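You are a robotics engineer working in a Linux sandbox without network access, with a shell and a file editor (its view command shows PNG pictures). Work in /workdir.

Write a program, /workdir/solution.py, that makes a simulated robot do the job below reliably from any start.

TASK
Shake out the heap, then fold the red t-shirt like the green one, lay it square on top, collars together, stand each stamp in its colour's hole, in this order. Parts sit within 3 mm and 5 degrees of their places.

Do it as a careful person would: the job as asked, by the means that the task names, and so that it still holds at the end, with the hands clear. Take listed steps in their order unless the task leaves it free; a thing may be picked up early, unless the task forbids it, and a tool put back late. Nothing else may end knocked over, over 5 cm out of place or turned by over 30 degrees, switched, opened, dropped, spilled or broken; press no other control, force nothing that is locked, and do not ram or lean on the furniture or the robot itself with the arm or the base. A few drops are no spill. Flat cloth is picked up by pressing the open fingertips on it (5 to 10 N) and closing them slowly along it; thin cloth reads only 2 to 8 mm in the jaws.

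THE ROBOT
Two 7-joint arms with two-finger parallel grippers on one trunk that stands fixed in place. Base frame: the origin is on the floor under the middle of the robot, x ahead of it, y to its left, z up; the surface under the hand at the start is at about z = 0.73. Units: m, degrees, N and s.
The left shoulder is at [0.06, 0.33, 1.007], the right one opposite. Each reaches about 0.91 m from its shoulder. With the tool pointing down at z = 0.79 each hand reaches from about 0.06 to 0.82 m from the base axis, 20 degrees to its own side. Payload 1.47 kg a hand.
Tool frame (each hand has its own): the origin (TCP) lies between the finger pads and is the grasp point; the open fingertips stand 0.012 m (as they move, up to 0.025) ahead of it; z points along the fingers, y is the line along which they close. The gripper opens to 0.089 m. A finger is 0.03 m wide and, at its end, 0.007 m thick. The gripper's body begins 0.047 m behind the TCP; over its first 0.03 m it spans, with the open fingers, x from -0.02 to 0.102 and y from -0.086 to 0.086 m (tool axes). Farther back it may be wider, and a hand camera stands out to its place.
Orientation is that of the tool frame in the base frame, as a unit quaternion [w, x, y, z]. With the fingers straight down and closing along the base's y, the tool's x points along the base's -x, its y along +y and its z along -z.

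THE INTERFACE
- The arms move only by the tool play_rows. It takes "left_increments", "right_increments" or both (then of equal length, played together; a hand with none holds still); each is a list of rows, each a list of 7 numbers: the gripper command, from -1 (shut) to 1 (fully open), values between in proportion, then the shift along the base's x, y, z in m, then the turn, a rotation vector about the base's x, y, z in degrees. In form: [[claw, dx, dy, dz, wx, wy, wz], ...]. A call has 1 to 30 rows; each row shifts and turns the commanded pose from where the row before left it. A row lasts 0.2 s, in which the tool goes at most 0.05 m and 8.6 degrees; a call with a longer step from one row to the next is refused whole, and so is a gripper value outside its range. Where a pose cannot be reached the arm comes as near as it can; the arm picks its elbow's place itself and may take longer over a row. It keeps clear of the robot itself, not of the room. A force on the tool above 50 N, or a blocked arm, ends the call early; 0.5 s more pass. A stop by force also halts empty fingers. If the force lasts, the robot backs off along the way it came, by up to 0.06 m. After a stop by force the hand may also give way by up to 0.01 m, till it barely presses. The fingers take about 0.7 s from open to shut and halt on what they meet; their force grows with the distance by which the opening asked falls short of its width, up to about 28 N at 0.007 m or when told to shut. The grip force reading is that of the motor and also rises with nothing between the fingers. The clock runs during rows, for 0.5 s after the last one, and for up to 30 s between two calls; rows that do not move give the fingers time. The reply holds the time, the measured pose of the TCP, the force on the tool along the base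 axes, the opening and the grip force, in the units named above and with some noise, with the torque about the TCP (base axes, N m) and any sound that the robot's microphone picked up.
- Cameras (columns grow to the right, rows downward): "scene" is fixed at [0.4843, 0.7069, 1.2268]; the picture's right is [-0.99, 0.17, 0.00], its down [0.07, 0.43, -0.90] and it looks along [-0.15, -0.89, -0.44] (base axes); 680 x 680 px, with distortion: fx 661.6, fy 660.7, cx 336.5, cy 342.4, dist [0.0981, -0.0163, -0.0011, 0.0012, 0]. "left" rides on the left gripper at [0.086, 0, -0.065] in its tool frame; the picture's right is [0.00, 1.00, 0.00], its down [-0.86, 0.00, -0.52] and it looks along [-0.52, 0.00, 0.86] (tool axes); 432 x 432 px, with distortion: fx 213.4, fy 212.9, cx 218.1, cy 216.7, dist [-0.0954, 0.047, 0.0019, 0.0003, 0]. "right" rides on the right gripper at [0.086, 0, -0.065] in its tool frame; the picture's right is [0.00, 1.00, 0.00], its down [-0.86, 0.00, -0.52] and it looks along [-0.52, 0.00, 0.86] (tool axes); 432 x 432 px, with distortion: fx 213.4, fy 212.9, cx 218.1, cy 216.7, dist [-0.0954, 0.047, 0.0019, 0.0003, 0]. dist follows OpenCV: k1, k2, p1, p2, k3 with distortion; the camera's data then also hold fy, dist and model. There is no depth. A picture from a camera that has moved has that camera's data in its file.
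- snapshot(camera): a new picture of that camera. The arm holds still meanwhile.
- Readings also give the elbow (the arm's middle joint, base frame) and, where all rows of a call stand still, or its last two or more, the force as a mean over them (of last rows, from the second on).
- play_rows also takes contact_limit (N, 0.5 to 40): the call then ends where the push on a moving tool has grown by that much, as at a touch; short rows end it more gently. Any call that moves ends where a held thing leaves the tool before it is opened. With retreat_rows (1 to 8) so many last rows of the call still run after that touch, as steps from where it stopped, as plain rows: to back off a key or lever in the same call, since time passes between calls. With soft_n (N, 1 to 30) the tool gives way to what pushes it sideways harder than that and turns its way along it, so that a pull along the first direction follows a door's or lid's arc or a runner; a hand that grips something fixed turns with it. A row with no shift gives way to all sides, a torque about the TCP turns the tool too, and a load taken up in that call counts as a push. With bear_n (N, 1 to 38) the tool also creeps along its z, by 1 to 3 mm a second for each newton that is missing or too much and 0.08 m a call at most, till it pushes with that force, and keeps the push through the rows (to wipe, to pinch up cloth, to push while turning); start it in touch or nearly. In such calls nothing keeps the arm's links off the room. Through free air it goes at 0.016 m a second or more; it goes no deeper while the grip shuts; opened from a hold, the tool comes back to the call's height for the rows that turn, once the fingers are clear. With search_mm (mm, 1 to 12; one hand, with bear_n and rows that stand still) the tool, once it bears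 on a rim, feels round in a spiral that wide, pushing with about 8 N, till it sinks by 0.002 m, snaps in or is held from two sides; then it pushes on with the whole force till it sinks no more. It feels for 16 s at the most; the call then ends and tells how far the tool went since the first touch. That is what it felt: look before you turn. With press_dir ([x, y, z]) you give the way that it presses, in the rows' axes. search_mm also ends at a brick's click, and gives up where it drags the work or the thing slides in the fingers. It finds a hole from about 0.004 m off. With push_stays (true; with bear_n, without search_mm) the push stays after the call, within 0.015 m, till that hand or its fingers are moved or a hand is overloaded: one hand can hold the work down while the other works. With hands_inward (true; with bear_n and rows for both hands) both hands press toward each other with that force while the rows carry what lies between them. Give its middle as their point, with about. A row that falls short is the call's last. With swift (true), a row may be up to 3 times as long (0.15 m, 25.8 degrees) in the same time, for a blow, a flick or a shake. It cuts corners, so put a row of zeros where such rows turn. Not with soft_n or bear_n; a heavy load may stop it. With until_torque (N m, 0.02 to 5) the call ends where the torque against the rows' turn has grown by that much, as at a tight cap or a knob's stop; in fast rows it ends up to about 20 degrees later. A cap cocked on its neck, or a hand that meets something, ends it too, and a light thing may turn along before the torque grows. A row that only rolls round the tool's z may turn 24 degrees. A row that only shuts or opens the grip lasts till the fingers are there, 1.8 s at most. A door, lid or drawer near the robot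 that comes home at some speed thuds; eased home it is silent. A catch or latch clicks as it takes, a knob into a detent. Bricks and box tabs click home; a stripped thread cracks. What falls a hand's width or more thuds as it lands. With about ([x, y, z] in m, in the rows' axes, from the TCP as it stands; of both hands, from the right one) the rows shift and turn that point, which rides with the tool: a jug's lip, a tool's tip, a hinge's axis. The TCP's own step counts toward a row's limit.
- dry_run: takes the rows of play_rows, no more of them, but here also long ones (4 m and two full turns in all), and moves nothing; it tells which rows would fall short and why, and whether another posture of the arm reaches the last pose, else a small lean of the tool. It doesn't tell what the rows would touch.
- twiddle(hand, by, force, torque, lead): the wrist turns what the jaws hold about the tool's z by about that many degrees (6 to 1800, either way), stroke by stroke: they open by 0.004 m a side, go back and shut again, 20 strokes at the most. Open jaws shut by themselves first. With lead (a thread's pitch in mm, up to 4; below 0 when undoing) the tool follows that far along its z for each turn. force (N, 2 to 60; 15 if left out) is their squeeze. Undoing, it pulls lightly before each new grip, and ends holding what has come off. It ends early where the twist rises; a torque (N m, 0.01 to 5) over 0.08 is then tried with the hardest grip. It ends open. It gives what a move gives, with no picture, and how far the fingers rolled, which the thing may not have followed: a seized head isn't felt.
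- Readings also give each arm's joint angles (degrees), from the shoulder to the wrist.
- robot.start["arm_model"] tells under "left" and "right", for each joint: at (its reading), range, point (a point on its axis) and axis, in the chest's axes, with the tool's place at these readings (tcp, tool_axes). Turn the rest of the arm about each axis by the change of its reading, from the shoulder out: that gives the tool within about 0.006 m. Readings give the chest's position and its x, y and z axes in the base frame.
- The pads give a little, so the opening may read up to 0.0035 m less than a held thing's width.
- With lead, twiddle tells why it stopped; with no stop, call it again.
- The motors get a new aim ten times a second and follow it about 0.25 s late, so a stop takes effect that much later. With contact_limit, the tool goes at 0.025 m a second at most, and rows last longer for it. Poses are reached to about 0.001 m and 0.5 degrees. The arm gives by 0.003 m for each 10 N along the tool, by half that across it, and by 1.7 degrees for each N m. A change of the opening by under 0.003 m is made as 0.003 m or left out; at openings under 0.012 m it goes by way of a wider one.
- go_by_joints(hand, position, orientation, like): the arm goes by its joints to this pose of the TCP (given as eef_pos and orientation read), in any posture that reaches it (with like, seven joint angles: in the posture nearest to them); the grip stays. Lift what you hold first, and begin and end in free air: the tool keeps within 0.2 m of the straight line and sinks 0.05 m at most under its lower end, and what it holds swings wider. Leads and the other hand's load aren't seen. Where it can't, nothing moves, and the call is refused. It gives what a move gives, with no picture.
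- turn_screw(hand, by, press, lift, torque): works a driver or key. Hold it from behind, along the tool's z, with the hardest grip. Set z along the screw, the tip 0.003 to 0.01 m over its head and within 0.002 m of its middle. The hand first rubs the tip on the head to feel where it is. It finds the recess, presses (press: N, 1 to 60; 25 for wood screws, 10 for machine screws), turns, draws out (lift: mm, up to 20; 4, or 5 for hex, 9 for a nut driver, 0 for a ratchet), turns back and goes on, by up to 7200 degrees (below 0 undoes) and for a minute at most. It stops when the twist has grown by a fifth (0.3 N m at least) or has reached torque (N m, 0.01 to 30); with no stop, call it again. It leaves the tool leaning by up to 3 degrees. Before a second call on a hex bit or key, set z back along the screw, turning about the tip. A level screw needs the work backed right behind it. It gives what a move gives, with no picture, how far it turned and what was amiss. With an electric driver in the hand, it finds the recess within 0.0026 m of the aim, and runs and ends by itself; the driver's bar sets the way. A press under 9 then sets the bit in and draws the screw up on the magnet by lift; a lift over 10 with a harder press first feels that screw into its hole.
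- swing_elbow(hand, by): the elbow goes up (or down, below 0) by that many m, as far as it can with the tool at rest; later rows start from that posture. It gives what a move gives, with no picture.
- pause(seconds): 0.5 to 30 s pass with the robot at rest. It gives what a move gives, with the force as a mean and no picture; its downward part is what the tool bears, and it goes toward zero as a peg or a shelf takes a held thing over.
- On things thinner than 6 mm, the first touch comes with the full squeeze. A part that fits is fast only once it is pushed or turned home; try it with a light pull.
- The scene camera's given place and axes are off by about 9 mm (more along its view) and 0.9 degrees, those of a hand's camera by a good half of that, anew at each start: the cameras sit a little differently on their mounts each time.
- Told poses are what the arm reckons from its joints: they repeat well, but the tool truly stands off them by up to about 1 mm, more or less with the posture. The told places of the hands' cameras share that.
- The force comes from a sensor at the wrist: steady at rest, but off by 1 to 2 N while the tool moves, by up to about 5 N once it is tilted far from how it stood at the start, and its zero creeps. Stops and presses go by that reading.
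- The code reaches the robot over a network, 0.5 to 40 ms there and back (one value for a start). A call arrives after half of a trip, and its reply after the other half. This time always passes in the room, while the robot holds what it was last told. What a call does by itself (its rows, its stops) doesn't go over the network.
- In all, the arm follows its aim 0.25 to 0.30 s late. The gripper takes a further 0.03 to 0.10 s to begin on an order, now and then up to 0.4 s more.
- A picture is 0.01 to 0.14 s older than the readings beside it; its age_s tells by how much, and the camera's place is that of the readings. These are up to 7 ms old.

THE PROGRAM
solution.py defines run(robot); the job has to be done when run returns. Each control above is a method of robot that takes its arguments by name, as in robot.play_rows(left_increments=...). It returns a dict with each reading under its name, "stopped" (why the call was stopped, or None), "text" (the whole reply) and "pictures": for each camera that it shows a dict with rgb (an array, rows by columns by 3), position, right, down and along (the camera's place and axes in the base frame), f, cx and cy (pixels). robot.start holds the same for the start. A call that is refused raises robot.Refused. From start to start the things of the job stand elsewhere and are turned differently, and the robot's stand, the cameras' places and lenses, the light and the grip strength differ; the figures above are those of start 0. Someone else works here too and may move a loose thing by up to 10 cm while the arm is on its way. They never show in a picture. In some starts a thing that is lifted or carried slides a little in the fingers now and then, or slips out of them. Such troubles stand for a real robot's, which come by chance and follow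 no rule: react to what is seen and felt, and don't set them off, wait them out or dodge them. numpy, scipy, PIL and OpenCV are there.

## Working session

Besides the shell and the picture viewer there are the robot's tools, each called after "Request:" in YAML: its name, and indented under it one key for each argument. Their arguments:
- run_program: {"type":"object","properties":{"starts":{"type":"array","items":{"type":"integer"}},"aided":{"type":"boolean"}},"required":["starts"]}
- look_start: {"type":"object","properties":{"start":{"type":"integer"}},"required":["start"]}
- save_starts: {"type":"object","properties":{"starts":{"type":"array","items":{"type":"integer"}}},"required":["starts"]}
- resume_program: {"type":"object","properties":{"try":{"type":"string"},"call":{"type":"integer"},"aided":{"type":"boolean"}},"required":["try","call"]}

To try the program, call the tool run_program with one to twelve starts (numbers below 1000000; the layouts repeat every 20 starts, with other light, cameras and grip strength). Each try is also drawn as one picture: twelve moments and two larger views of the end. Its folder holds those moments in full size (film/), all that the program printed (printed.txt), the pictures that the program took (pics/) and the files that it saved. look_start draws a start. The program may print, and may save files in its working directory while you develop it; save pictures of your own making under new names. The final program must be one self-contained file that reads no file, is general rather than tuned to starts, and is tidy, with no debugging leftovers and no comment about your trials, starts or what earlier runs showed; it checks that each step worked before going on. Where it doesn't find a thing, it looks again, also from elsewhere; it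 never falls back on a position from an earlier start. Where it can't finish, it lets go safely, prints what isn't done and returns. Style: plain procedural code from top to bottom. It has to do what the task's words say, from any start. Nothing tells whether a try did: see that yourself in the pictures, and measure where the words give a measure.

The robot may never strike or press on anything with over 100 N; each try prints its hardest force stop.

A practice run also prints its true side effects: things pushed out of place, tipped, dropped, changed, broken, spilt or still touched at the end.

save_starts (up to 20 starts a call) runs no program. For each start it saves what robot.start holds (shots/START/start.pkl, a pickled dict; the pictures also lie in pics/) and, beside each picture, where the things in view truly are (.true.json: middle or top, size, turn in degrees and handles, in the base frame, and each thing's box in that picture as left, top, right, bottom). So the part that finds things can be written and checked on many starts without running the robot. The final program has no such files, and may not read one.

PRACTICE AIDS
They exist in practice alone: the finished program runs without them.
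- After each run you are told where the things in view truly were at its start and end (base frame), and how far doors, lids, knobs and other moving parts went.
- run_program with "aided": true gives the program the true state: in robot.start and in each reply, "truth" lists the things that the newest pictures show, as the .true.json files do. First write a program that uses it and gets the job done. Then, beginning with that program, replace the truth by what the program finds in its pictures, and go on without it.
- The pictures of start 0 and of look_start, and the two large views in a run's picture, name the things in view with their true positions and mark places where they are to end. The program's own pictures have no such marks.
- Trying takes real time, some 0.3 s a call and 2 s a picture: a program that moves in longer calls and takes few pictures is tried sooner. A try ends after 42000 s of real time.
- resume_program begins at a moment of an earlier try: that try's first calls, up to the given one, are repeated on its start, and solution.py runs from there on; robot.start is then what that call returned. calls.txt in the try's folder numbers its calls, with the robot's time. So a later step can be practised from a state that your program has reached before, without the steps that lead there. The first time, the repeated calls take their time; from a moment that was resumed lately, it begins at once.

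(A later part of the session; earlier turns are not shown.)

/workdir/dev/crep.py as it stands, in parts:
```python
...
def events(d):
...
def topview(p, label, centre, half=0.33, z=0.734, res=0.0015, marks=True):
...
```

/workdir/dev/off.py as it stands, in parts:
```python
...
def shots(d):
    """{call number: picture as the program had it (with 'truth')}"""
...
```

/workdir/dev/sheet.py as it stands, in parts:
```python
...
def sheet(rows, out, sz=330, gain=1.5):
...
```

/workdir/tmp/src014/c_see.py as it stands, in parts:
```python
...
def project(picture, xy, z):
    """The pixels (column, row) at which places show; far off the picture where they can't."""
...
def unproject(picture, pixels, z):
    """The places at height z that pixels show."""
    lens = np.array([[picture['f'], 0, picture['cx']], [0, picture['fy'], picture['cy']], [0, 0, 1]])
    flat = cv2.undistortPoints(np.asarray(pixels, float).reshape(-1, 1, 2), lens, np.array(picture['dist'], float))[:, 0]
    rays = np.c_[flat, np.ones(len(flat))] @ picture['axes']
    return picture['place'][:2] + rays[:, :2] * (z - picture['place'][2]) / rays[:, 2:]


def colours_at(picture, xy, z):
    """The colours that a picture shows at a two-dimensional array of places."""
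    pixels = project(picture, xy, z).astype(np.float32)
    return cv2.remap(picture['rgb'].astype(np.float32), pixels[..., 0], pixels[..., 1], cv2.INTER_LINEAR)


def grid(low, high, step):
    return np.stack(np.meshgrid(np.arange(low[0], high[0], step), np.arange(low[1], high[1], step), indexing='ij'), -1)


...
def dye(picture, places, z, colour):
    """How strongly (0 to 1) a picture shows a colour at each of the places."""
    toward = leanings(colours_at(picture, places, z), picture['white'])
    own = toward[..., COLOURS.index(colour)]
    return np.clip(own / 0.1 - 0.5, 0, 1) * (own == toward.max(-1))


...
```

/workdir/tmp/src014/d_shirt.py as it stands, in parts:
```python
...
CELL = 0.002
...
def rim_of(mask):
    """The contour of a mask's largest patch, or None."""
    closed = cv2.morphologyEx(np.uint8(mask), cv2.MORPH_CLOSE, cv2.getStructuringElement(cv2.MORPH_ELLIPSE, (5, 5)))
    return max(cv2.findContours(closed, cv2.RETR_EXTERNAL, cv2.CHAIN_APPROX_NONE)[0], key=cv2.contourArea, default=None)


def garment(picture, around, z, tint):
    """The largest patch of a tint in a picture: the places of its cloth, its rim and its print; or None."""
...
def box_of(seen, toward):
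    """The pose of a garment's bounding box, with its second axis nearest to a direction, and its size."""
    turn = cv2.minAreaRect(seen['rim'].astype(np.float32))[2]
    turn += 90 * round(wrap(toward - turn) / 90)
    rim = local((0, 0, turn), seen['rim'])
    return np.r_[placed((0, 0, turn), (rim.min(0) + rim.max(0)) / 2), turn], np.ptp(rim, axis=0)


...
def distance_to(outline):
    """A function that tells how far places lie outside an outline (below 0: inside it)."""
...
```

View /workdir/tmp/a.png

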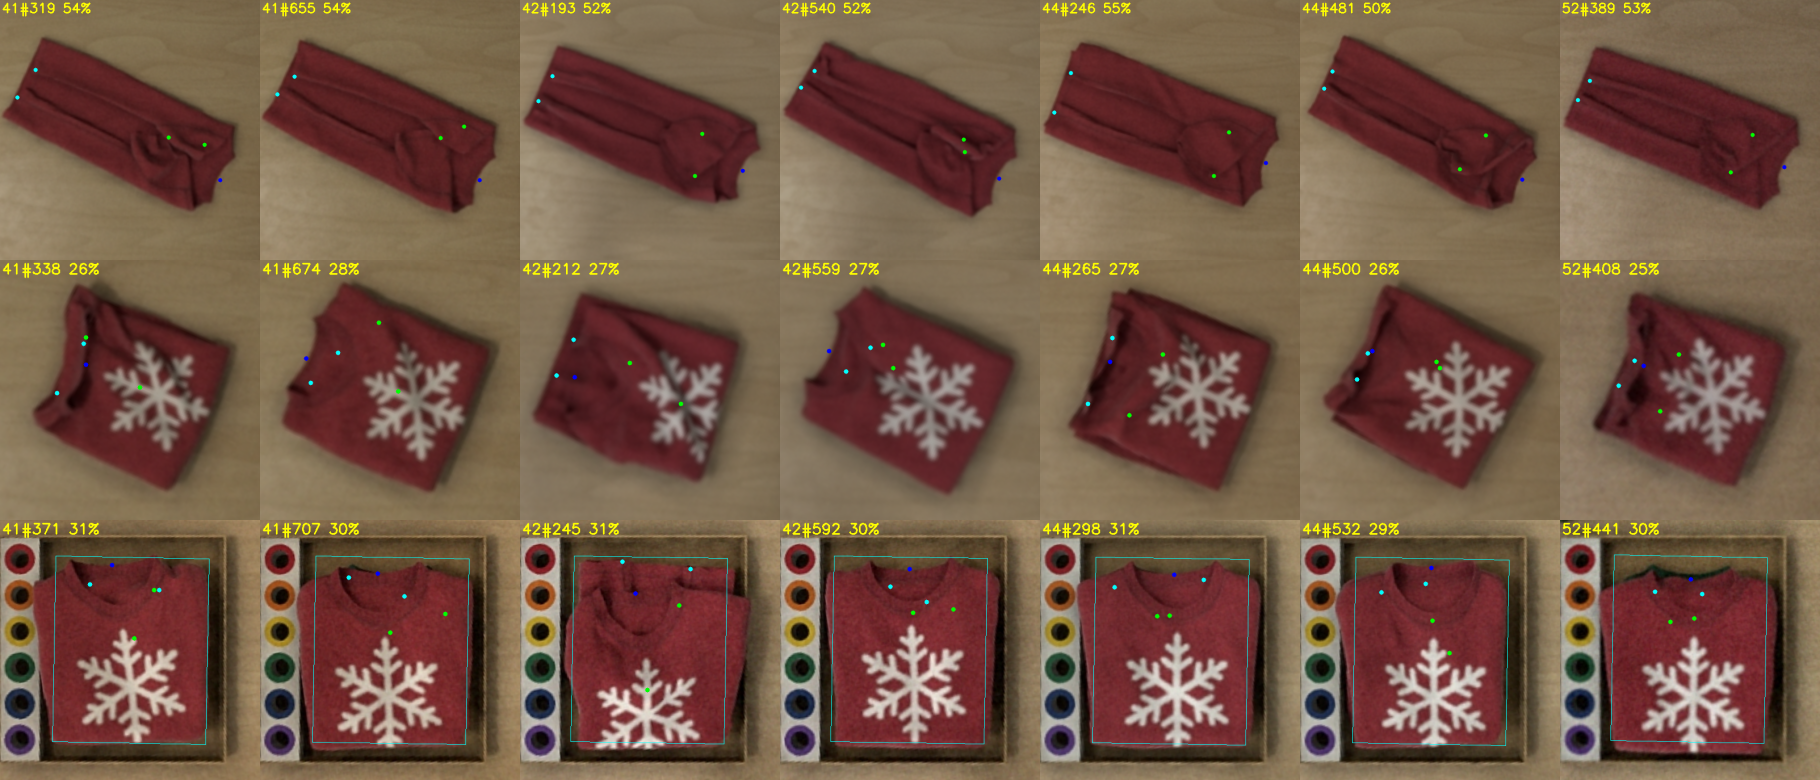

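```bash
cd /workdir; cat tmp/c15.py; cat tmp/c8.py; grep -A3 "HALF" runs/014_start57/log.txt | cut -c1-330; grep -h -A1 "HALF" runs/014_start*/log.txt | cut -c1-200;  grep -h -A1 "\* PILE" runs/014_start*/log.txt | grep option | cut -c1-300
```

```text
import sys; sys.path.insert(0,'/workdir/tmp')
from c14 import *
K=int(os.environ.get('K',0)); cfake.start(K); X=int(os.environ.get('X',0))
rooms=[]
off.note=lambda *a: rooms.append(round(float(a[1]),3)) if a[0]=='option' else None
P.update(eval(os.environ.get('P','{}')))
d=lambda: ' '.join('%s yaw %d lean %d J%s'%(h[0],last['plan'][h][0][3,3]%360,last['plan'][h][0][3,4:6]@heading(last['plan'][h][0][3,3]),last['plan'][h][1].round().astype(int)[[0,1,2,6]].tolist()) for h in HANDS)
for th in eval(sys.argv[1]):
  for c in eval(sys.argv[2]) if len(sys.argv)>2 else ((0.47,0.225),(0.51,0.215),(0.55,0.205),(0.58,0.2)):
    pose=np.r_[c-0.22*heading(th),th]; rooms.clear(); off.fold_in_half(ideal(pose,STRIP),pose[2]); print(th,c,'half',rooms,d())
    if X>2: c8.explain(last['plan'],X>3)
    fold=np.r_[last['goal']+0.105*heading(pose[2]),pose[2]+180]
    rooms.clear(); off.carry_to_pile(ideal(fold,PACKET),pose[2],dict(pose=np.array([0.367,-0.268-0.2*(K==13),0]),size=np.array([0.18,0.218]))); print('        carry',rooms,d())
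    if X: c8.explain(last['plan'],X>1)
"""explain(plan): which term limits the room along a plan."""
import sys; sys.path.insert(0,'/workdir/dev')
import off
from off import *
def terms(hand,joints):
    tcp, axes, points, directions = arm_pose(hand, joints); balls,_=arm_balls(hand,joints); top,wrist=points[:,1],points[:,5]
    low, high = np.array(state['model'][hand]['range']).T
    return dict(wall=(balls[..., 1] - BALL_RADII).min(1) - state['wall'], table=(balls[..., 2] - BALL_RADII)[:, :-1].min(1) - TABLE,
        trunk=(length(balls[..., :2]) - BALL_RADII).min(1), own=(length(balls[:, 9:, :2] - shoulder(hand)[:2]) - BALL_RADII[9:]).min(1) - 0.06,
        limit=0.003 * (np.minimum(joints - low, high - joints).min(1) - 5), reach=0.643 - length(wrist - top), elbow=0.5 * (balls[:, 1, 1] - state['wall'] - ELBOW_TO_WALL),
        sing=0.15*(np.hypot(np.sin(np.radians(joints[:, 1])), np.cos(np.radians(joints[:, 2])))-0.2)), balls
def explain(plan, full=False):
    B={}
    for h,(way,first) in plan.items():
        way=np.r_[way,[clear_of_work(h,way[-1])]]; j=first[None]; J=[]; idx=[]
        for i,(a,b) in enumerate(zip(way,way[1:])):
            for s in np.linspace(a,b,9)[1:]: j=step_toward(h,j,s[None]); J.append(j[0]); idx.append(i+1)
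        J=np.array(J); T,B[h]=terms(h,J)
        print('    ',h,{k:(round(float(v.min()),3),idx[v.argmin()]) for k,v in T.items() if v.min()<0.03},'come %.3f'%rehearse_swing(h,reading(h,'joint angles'),first[None])[1][0],'leave %.3f'%rehearse_swing(h,J[-1:],home(h)[1])[1][0],swing_terms(h,J[-1],home(h)[1]))
        if full:
            for s,q in zip(way[1:],J[7::8]): print('        ',s.round(3),q.round())
    if len(B)==2:
        g=length(B['left'][:,:,None]-B['right'][:,None])-BALL_RADII-BALL_RADII[:,None]-ARM_TO_ARM; k=np.unravel_index(g.argmin(),g.shape)
        print('     apart %.3f at'%g.min(),idx[k[0]],'balls',int(k[1]),int(k[2]))
def swing_terms(hand,start,end):
    J=start+(end-start)*SWING[:,None]; T,balls=terms(hand,J); tips=balls[:,-1]; first=arm_pose(hand,start[None])[0][0]
    T.update(astray=0.2-length(tips-first-(tips[-1]-first)*SWING[:,None]),height=(balls[...,2]-BALL_RADII).min(1)-TABLE-STAMP_HEIGHT,sink=0.045-(min(first[2],tips[-1,2])-tips[:,2]))
    return {k:(round(float(v.min()),3),int(v.argmin())) for k,v in T.items() if v.min()<0.03 and k not in ('sing','elbow')}
  * HALF [  0.4666  -0.0067 247.0308] [ 0.0735 -0.0035 -0.0735 -0.0311] 0.4435 0.1506
  * option -0.0341 -0.9716 {'left': (array([  0.4159,   0.023 ,   0.7578, 165.0308,  23.1856,  -6.1992,   0.036 ]), array([ 42.,  -4.,   0., 143., -30.,  22.,  53.])), 'right': (array([  0.5361,   0.0022,   0.7563, 165.0308,   6.7625,  -1.8081,   0.036 ]), array([ 89.,  43., -66., 100.,  39.,  60.,  27.]))}
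  * option -0.0498 -0.9871 {'left': (array([  0.5322,   0.0036,   0.7563, 337.0308,  -6.445 ,   2.7317,   0.036 ]), array([ -14.,   57.,   75.,   86.,  -51.,   85., -140.])), 'right': (array([  0.4176,   0.0222,   0.7563, 337.0308,   6.445 ,  -2.7317,   0.036 ]), array([ 117.,   36.,  -78.,  118.,   35.,   56., -135.]))}
  * STEP half None
  * HALF [   0.4532    0.0065 -116.565 ] [ 0.0903 -0.0259 -0.0903 -0.0268] 0.4392 0.1482
  * option 0.0268 0.0928 {'left': (array([  0.403 ,   0.0651,   0.7572, -26.565 ,  12.522 ,  -6.261 ,   0.036 ]), array([ 118.,  -36.,  -77.,  141.,  -56.,   48., -128.])), 'right': (array([   0.5313,
--
  * HALF [   0.4605    0.0006 -116.2413] [ 0.0912 -0.0213 -0.0912 -0.0265] 0.4408 0.1447
  * option 0.0256 0.0854 {'left': (array([  0.407 ,   0.0552,   0.7572, -26.2413,  12.5572,  -6.1901,   0.036 ]), array([ 121.,  -35.,  -79.,  139.,  -56.,   48., -127.])), 'right': (array([   0.5393,
--
  * HALF [   0.407     0.0105 -113.0851] [ 0.0713 -0.0065 -0.0713 -0.0238] 0.4433 0.1684
  * option 0.0128 0.0505 {'left': (array([ 0.3635,  0.0418,  0.7572, -7.0851, 13.8931, -1.7268,  0.036 ]), array([  46.,   -9.,    0.,  145.,  -16.,   34., -129.])), 'right': (array([   0.4664,    0.0
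--
  * HALF [   0.4479    0.019  -118.0725] [ 0.093  -0.0213 -0.093  -0.0253] 0.4395 0.1562
  * option 0.0282 0.0965 {'left': (array([  0.3947,   0.076 ,   0.7572, -28.0725,  12.3529,  -6.5882,   0.036 ]), array([ 114.,  -38.,  -74.,  143.,  -57.,   49., -129.])), 'right': (array([   0.5288,
--
  * HALF [   0.3856    0.018  -110.5561] [ 0.0905 -0.0211 -0.0905 -0.0227] 0.4391 0.18
  * option 0.0162 0.0862 {'left': (array([ 0.3259,  0.0678,  0.7563, -4.5561,  6.9779, -0.556 ,  0.036 ]), array([  47.,  -15.,    0.,  149.,   -7.,   42., -133.])), 'right': (array([   0.4618,    0.0
--
  * HALF [   0.4253    0.0038 -118.8865] [ 0.0779 -0.0254 -0.0779 -0.0246] 0.4432 0.1403
  * option 0.0192 0.0662 {'left': (array([  0.3881,   0.0579,   0.7572, -28.8865,  12.2581,  -6.7631,   0.036 ]), array([ 118.,  -37.,  -75.,  142.,  -57.,   49., -128.])), 'right': (array([   0.4908,
--
  * HALF [   0.4112    0.0221 -117.0721] [ 0.093  -0.0212 -0.093  -0.0264] 0.4444 0.1679
  * option 0.0183 0.0902 {'left': (array([  0.3569,   0.0781,   0.7572, -27.0721,  12.4661,  -6.3716,   0.036 ]), array([ 110.,  -42.,  -67.,  148.,  -59.,   52., -123.])), 'right': (array([   0.4927,
--
  * HALF [  0.394    0.0258 247.5573] [ 0.0923 -0.0229 -0.0923 -0.0213] 0.4384 0.1819
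  * option 0.0187 0.0852 {'left': (array([  0.337 ,   0.0797,   0.7572, 353.5573,  13.9116,  -1.5709,   0.036 ]), array([  45.,  -19.,    0.,  154.,  -15.,   35., -129.])), 'right': (array([  0.4732, 
--
  * HALF [  0.4726  -0.0012 245.7907] [ 0.0915 -0.0331 -0.0915 -0.0211] 0.4421 0.1511
  * option 0.0224 0.0809 {'left': (array([  0.4216,   0.0618,   0.7572, 327.7907,  11.8455,  -7.4622,   0.036 ]), array([ 120.,  -34.,  -81.,  138.,  -53.,   45., -138.])), 'right': (array([  0.5508, 
--
  * HALF [   0.4729   -0.0068 -112.3801] [ 0.088  -0.028  -0.088  -0.0312] 0.4382 0.1472
  * option 0.0179 0.051 {'left': (array([ 0.4196,  0.0503,  0.7563, -6.3801,  6.9566, -0.7779,  0.036 ]), array([ -49.,   22.,   91.,  131.,  -35.,   49., -121.])), 'right': (array([   0.5505,    0.00
--
  * HALF [  0.4011   0.0081 252.5528] [ 0.0847 -0.0293 -0.0847 -0.0238] 0.442 0.1805
  * option 0.0182 0.0807 {'left': (array([  0.3487,   0.06  ,   0.7572, 350.5528,  13.8101,  -2.2979,   0.036 ]), array([  46.,  -14.,    0.,  150.,  -15.,   34., -132.])), 'right': (array([  0.4722, 
--
  * HALF [  0.4681  -0.0084 247.3801] [ 0.091  -0.0275 -0.091  -0.0275] 0.4422 0.1486
  * option 0.0182 0.0649 {'left': (array([  0.4137,   0.0478,   0.7572, 329.3801,  12.0479,  -7.1308,   0.036 ]), array([ 124.,  -34.,  -81.,  137.,  -54.,   46., -133.])), 'right': (array([  0.5504, 
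--
  * HALF [  0.4666  -0.0067 247.0308] [ 0.0735 -0.0035 -0.0735 -0.0311] 0.4435 0.1506
  * option -0.0341 -0.9716 {'left': (array([  0.4159,   0.023 ,   0.7578, 165.0308,  23.1856,  -6.1992,   0.036 ]), array([ 42.,  -4.,   0., 143., -30.,  22.,  53.])), 'right': (array([  0.5361,   0.0
--
  * HALF [   0.3921    0.0157 -112.8905] [ 0.0795 -0.0222 -0.0795 -0.0263] 0.4419 0.1731
  * option 0.0173 0.068 {'left': (array([ 0.3471,  0.0644,  0.7572, -6.8905, 13.8989, -1.6796,  0.036 ]), array([  45.,  -15.,    0.,  150.,  -15.,   35., -129.])), 'right': (array([   0.4597,    0.02
--
  * HALF [  0.4122   0.0136 240.3453] [ 0.0768 -0.0245 -0.0768 -0.0176] 0.4462 0.1505
  * option 0.0197 0.0739 {'left': (array([  0.3763,   0.0669,   0.7572, 330.3453,  12.1663,  -6.9268,   0.036 ]), array([ 114.,  -39.,  -72.,  145.,  -57.,   49., -128.])), 'right': (array([  0.4737, 
--
  * HALF [  0.4039   0.0052 240.7086] [ 0.0807 -0.0208 -0.0807 -0.0151] 0.4445 0.1414
  * option 0.0278 0.0817 {'left': (array([  0.3623,   0.057 ,   0.7572, 330.7086,  12.21  ,  -6.8495,   0.036 ]), array([ 116.,  -40.,  -71.,  145.,  -58.,   50., -124.])), 'right': (array([  0.4676, 
--
  * HALF [  0.4051   0.0233 251.0753] [ 0.0809 -0.013  -0.0809 -0.0157] 0.4394 0.1903
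  * option 0.0295 0.0868 {'left': (array([  0.3524,   0.06  ,   0.7572, 349.0753,  13.7463,  -2.6533,   0.036 ]), array([  45.,  -14.,    0.,  150.,  -14.,   33., -134.])), 'right': (array([  0.4705, 
  * option 0.0074 0.0791 {'left': (array([  0.4021,   0.0846,   0.7602, 320.8014,  10.8494,  -8.8481,   0.036 ]), array([-40., -37.,  74., 143.,  55.,  47., 136.])), 'right': (array([  0.5493,   0.0226,   0.758 , 156.8014,  -0.    ,   0.    ,   0.036 ]), array([  1.,  39.,  46.,  89., -30.,  65.,  7
  * option 0.0107 0.0754 {'left': (array([  0.4102,   0.0801,   0.7602, 319.6136,  10.6637,  -9.0711,   0.036 ]), array([-43., -36.,  76., 142.,  55.,  47., 135.])), 'right': (array([  0.5541,   0.02  ,   0.7593, 155.6136,  -6.3755,   2.8902,   0.036 ]), array([  3.,  41.,  43.,  83., -22.,  69.,  7
  * option 0.0091 0.0726 {'left': (array([  0.3523,   0.0426,   0.7602, 326.4076,  11.6619,  -7.7459,   0.036 ]), array([-26., -38.,  72., 146.,  51.,  44., 155.])), 'right': (array([  0.4898,   0.0015,   0.7602, 162.4076, -13.3452,   4.2314,   0.036 ]), array([ -7.,  35.,  51.,  96., -16.,  69.,  6
  * option 0.0104 0.0762 {'left': (array([  0.3968,   0.0818,   0.7602, 318.5367,  10.4913,  -9.27  ,   0.036 ]), array([-39., -38.,  73., 144.,  56.,  47., 134.])), 'right': (array([  0.5327,   0.0178,   0.7593, 154.5367,  -6.32  ,   3.0095,   0.036 ]), array([ -1.,  38.,  46.,  89., -22.,  67.,  7
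  * option 0.0063 0.0687 {'left': (array([  0.3144,   0.0557,   0.7602, 324.6652,  11.421 ,  -8.0969,   0.036 ]), array([-15., -43.,  64., 152.,  52.,  47., 155.])), 'right': (array([  0.4669,   0.0023,   0.758 , 160.6652,  -0.    ,   0.    ,   0.036 ]), array([  1.,  20.,  42., 111., -16.,  55.,  7
  * option 0.0113 0.0738 {'left': (array([  0.3825,   0.0907,   0.7602, -45.1481,   9.8739,  -9.925 ,   0.036 ]), array([-35., -40.,  70., 147.,  57.,  50., 129.])), 'right': (array([   0.5058,    0.0221,    0.7602, -209.1481,  -12.2271,    6.819 ,    0.036 ]), array([ -3.,  37.,  48.,  92., -15.,  
  * option 0.0111 0.0796 {'left': (array([  0.3579,   0.0771,   0.7602, -42.565 ,  10.3111,  -9.47  ,   0.036 ]), array([-28., -41.,  67., 149.,  56.,  48., 137.])), 'right': (array([   0.499 ,    0.0154,    0.7593, -206.565 ,   -6.261 ,    3.1305,    0.036 ]), array([ -6.,  34.,  52.,  98., -22.,  
  * option 0.0106 0.0728 {'left': (array([  0.3356,   0.0613,   0.7602, 326.8241,  11.7179,  -7.661 ,   0.036 ]), array([-20., -42.,  67., 150.,  52.,  46., 154.])), 'right': (array([  0.4766,   0.0145,   0.7593, 162.8241,  -6.6878,   2.0671,   0.036 ]), array([ -9.,  33.,  55., 102., -23.,  64.,  7
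  * option 0.0113 0.0621 {'left': (array([  0.4175,   0.0808,   0.7602, -45.0546,   9.8901,  -9.9089,   0.036 ]), array([-46., -36.,  77., 140.,  56.,  48., 129.])), 'right': (array([   0.5481,    0.01  ,    0.7593, -209.0546,   -6.1191,    3.3995,    0.036 ]), array([ -1.,  39.,  45.,  87., -22.,  
  * option 0.0061 0.0754 {'left': (array([  0.4146,   0.0761,   0.7602, -38.5573,  10.9478,  -8.7261,   0.036 ]), array([-44., -35.,  77., 141.,  54.,  46., 138.])), 'right': (array([   0.5661,    0.0182,    0.758 , -202.5573,   -0.    ,    0.    ,    0.036 ]), array([  2.,  40.,  44.,  85., -29.,  
  * option 0.0097 0.0728 {'left': (array([  0.3252,   0.0519,   0.7602, -35.9831,  11.3287,  -8.2256,   0.036 ]), array([-18., -42.,  66., 150.,  53.,  46., 153.])), 'right': (array([   0.4667,    0.0044,    0.7593, -199.9831,   -6.5786,    2.3922,    0.036 ]), array([  4.,  22.,  37., 107.,  -8.,  
  * option 0.0093 0.0759 {'left': (array([  0.4114,   0.067 ,   0.7602, 321.751 ,  10.9946,  -8.6671,   0.036 ]), array([-43., -35.,  78., 140.,  53.,  45., 141.])), 'right': (array([  0.5589,   0.0117,   0.7593, 157.751 ,  -6.4788,   2.6504,   0.036 ]), array([  2.,  41.,  43.,  83., -22.,  70.,  6
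  * option 0.0077 0.071 {'left': (array([  0.331 ,   0.0588,   0.7602, -38.5573,  10.9478,  -8.7261,   0.036 ]), array([-20., -42.,  66., 151.,  54.,  47., 148.])), 'right': (array([   0.4721,    0.0066,    0.7593, -202.5573,   -6.4645,    2.6852,    0.036 ]), array([  5.,  23.,  36., 106.,  -8.,  5
  * option 0.0134 0.0572 {'left': (array([  0.3632,   0.0808,   0.7602, 314.2551,   9.77  , -10.0274,   0.036 ]), array([-30., -41.,  68., 148.,  57.,  49., 132.])), 'right': (array([  0.4912,   0.006 ,   0.758 , 134.2551,  -0.    ,   0.    ,   0.036 ]), array([  6.,  23.,  36., 106., -16.,  56.,  9
  * option 0.0187 0.0638 {'left': (array([  0.3236,   0.0442,   0.7602, 328.4072,  11.9251,  -7.3343,   0.036 ]), array([-18., -41.,  68., 150.,  51.,  45., 161.])), 'right': (array([  0.473 ,   0.0039,   0.758 , 148.4072,  -0.    ,   0.    ,   0.036 ]), array([  3.,  21.,  40., 110., -16.,  55.,  8
```

```bash
cd /workdir; cat > tmp/c25.py <<'E'
"""Rim variants on the pile: c25.py RUN"""
import sys; sys.path.insert(0,'/workdir/dev')
from crep import *
run=sys.argv[1]; ims=[]
def garment2(picture, around, z, tint, share):
    places = grid(np.array(around) - 0.45, np.array(around) + 0.45, CELL)
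    view = colours_at(picture, places, z) / picture['white']
    dyed = dye(picture, places, z, tint) > 0.3
    strength=np.ptp(view[...,:2],axis=-1)
    dyed=np.uint8(dyed&(strength>share*np.median(strength[dyed])))
    rim = rim_of(dyed)
    inner = cv2.erode(cv2.fillPoly(np.zeros_like(dyed), [cv2.convexHull(rim)], 1), np.ones((3, 3)))
    white = (view[..., 0] < 1.18 * view[..., 2]) & (view.min(-1) > 0.45) & (inner > dyed)
    rim = rim_of(dyed | white)
    cloth = cv2.fillPoly(np.zeros_like(dyed), [rim], 1) > 0
    return {'cloth': places[cloth], 'rim': places[rim[:, 0, 1], rim[:, 0, 0]], 'print': places[white & cloth]}
for d in sorted(glob.glob(f'runs/{run}_start*')):
    S=shots(d)
    for n,lab in events(d):
        if not lab.startswith('seen red'): continue
        p=S[n]; t=p['truth']['red t-shirt']; C=np.array(t['corners']); c=np.array(t['centre'][:2])
        red=garment(p,c,0.764,'red'); r2=garment2(p,c,0.764,'red',0.3)
        at_z=np.array([unproject(p,project(p,q[:2],q[2]),0.764)[0] for q in C])
        print(d[-2:],n,'mine',box_of(red,0)[1],box_of(r2,0)[1],'true',t.get('size'),'corner widths %.3f %.3f'%(abs(C[0,1]-C[1,1]),abs(C[2,1]-C[3,1])),'inside',-distance_to(red['rim'])(at_z),-distance_to(r2['rim'])(at_z))
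        im,pix=topview(p,d[-2:],c,0.14,0.764,0.0005,marks=False)
        im=np.uint8(255*(im/255.)**0.6)
        for q in pix(red['rim']): cv2.circle(im,tuple(q),1,(0,255,255),-1)
        for q in pix(r2['rim']): cv2.circle(im,tuple(q),1,(0,255,0),-1)
        for q in pix(np.r_[at_z,[unproject(p,project(p,t['neck'][:2],t['neck'][2]),0.764)[0]]]): cv2.circle(im,tuple(q),4,(255,255,0),-1)
        ims.append(im)
print(t)
sheet([ims[:3],ims[7:10]],'tmp/a.png',560)
E
python3 tmp/c25.py 014
```

```text
41 371 mine [0.2232 0.2344] [0.2213 0.2336] true None corner widths 0.188 0.205 inside [ 0.0008  0.0008 -0.     -0.002 ] [ 0.0008  0.0008 -0.     -0.002 ]
41 707 mine [0.2256 0.2295] [0.217  0.2296] true None corner widths 0.186 0.213 inside [ 0.0008 -0.     -0.     -0.    ] [ 0.0008 -0.     -0.     -0.    ]
42 245 mine [0.234 0.238] [0.2277 0.2393] true None corner widths 0.012 0.006 inside [-0.      0.0008 -0.0028 -0.    ] [-0.      0.0008 -0.0028 -0.    ]
42 592 mine [0.2249 0.2388] [0.216 0.238] true None corner widths 0.184 0.210 inside [-0.      0.002   0.0008 -0.    ] [-0.      0.002   0.0008 -0.    ]
44 298 mine [0.2278 0.2327] [0.2261 0.2326] true None corner widths 0.187 0.222 inside [ 0.0008 -0.      0.002  -0.    ] [-0.    -0.     0.002 -0.   ]
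44 532 mine [0.2127 0.2313] [0.2127 0.2297] true None corner widths 0.175 0.196 inside [-0.002  -0.002   0.0008  0.0024] [-0.002  -0.002   0.0008  0.0024]
51 443 mine [0.2719 0.2255] [0.2719 0.2255] true None corner widths 0.185 0.266 inside [-0.     -0.002  -0.      0.0036] [-0.    -0.002 -0.     0.002]
52 441 mine [0.2233 0.2338] [0.22 0.23] true None corner widths 0.176 0.217 inside [-0.      0.006   0.0008 -0.0028] [-0.      0.0052  0.0008 -0.0028]
54 375 mine [0.216 0.23 ] [0.2162 0.2297] true None corner widths 0.183 0.199 inside [ 0.0044 -0.     -0.002  -0.    ] [ 0.0044 -0.     -0.002  -0.    ]
54 740 mine [0.2176 0.2413] [0.2179 0.2408] true None corner widths 0.193 0.201 inside [ 0.0024 -0.0028 -0.002   0.002 ] [ 0.0024 -0.0028 -0.002   0.002 ]
55 323 mine [0.221  0.2248] [0.221  0.2248] true None corner widths 0.172 0.208 inside [0.0008 0.0008 0.0008 0.002 ] [0.0008 0.0008 0.0008 0.002 ]
56 517 mine [0.2255 0.2335] [0.2193 0.2331] true None corner widths 0.185 0.210 inside [-0.      0.0008 -0.002  -0.    ] [-0.      0.0008 -0.002  -0.    ]
59 305 mine [0.2217 0.2289] [0.2209 0.2288] true None corner widths 0.172 0.188 inside [ 0.004  -0.002  -0.      0.0008] [ 0.0036 -0.002  -0.      0.0008]
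73 478 mine [0.2188 0.2302] [0.2109 0.2302] true None corner widths 0.173 0.195 inside [-0. -0. -0. -0.] [-0. -0. -0. -0.]
73 739 mine [0.214 0.228] [0.2149 0.2241] true None corner widths 0.181 0.208 inside [-0.      0.0024  0.0008  0.0008] [-0.      0.0024  0.0008  0.0008]
{'name': 'red t-shirt', 'centre': [0.36, -0.468, 0.767], 'corners': [[0.257, -0.381, 0.776], [0.268, -0.562, 0.759], [0.458, -0.568, 0.769], [0.443, -0.36, 0.757]], 'top_z': 0.787, 'own_corners': [[0.445, -0.439, 0.763], [0.448, -0.503, 0.773], [0.413, -0.486, 0.767], [0.397, -0.477, 0.766]], 'lies_open': 0.29, 'neck': [0.462, -0.462, 0.757]}
```

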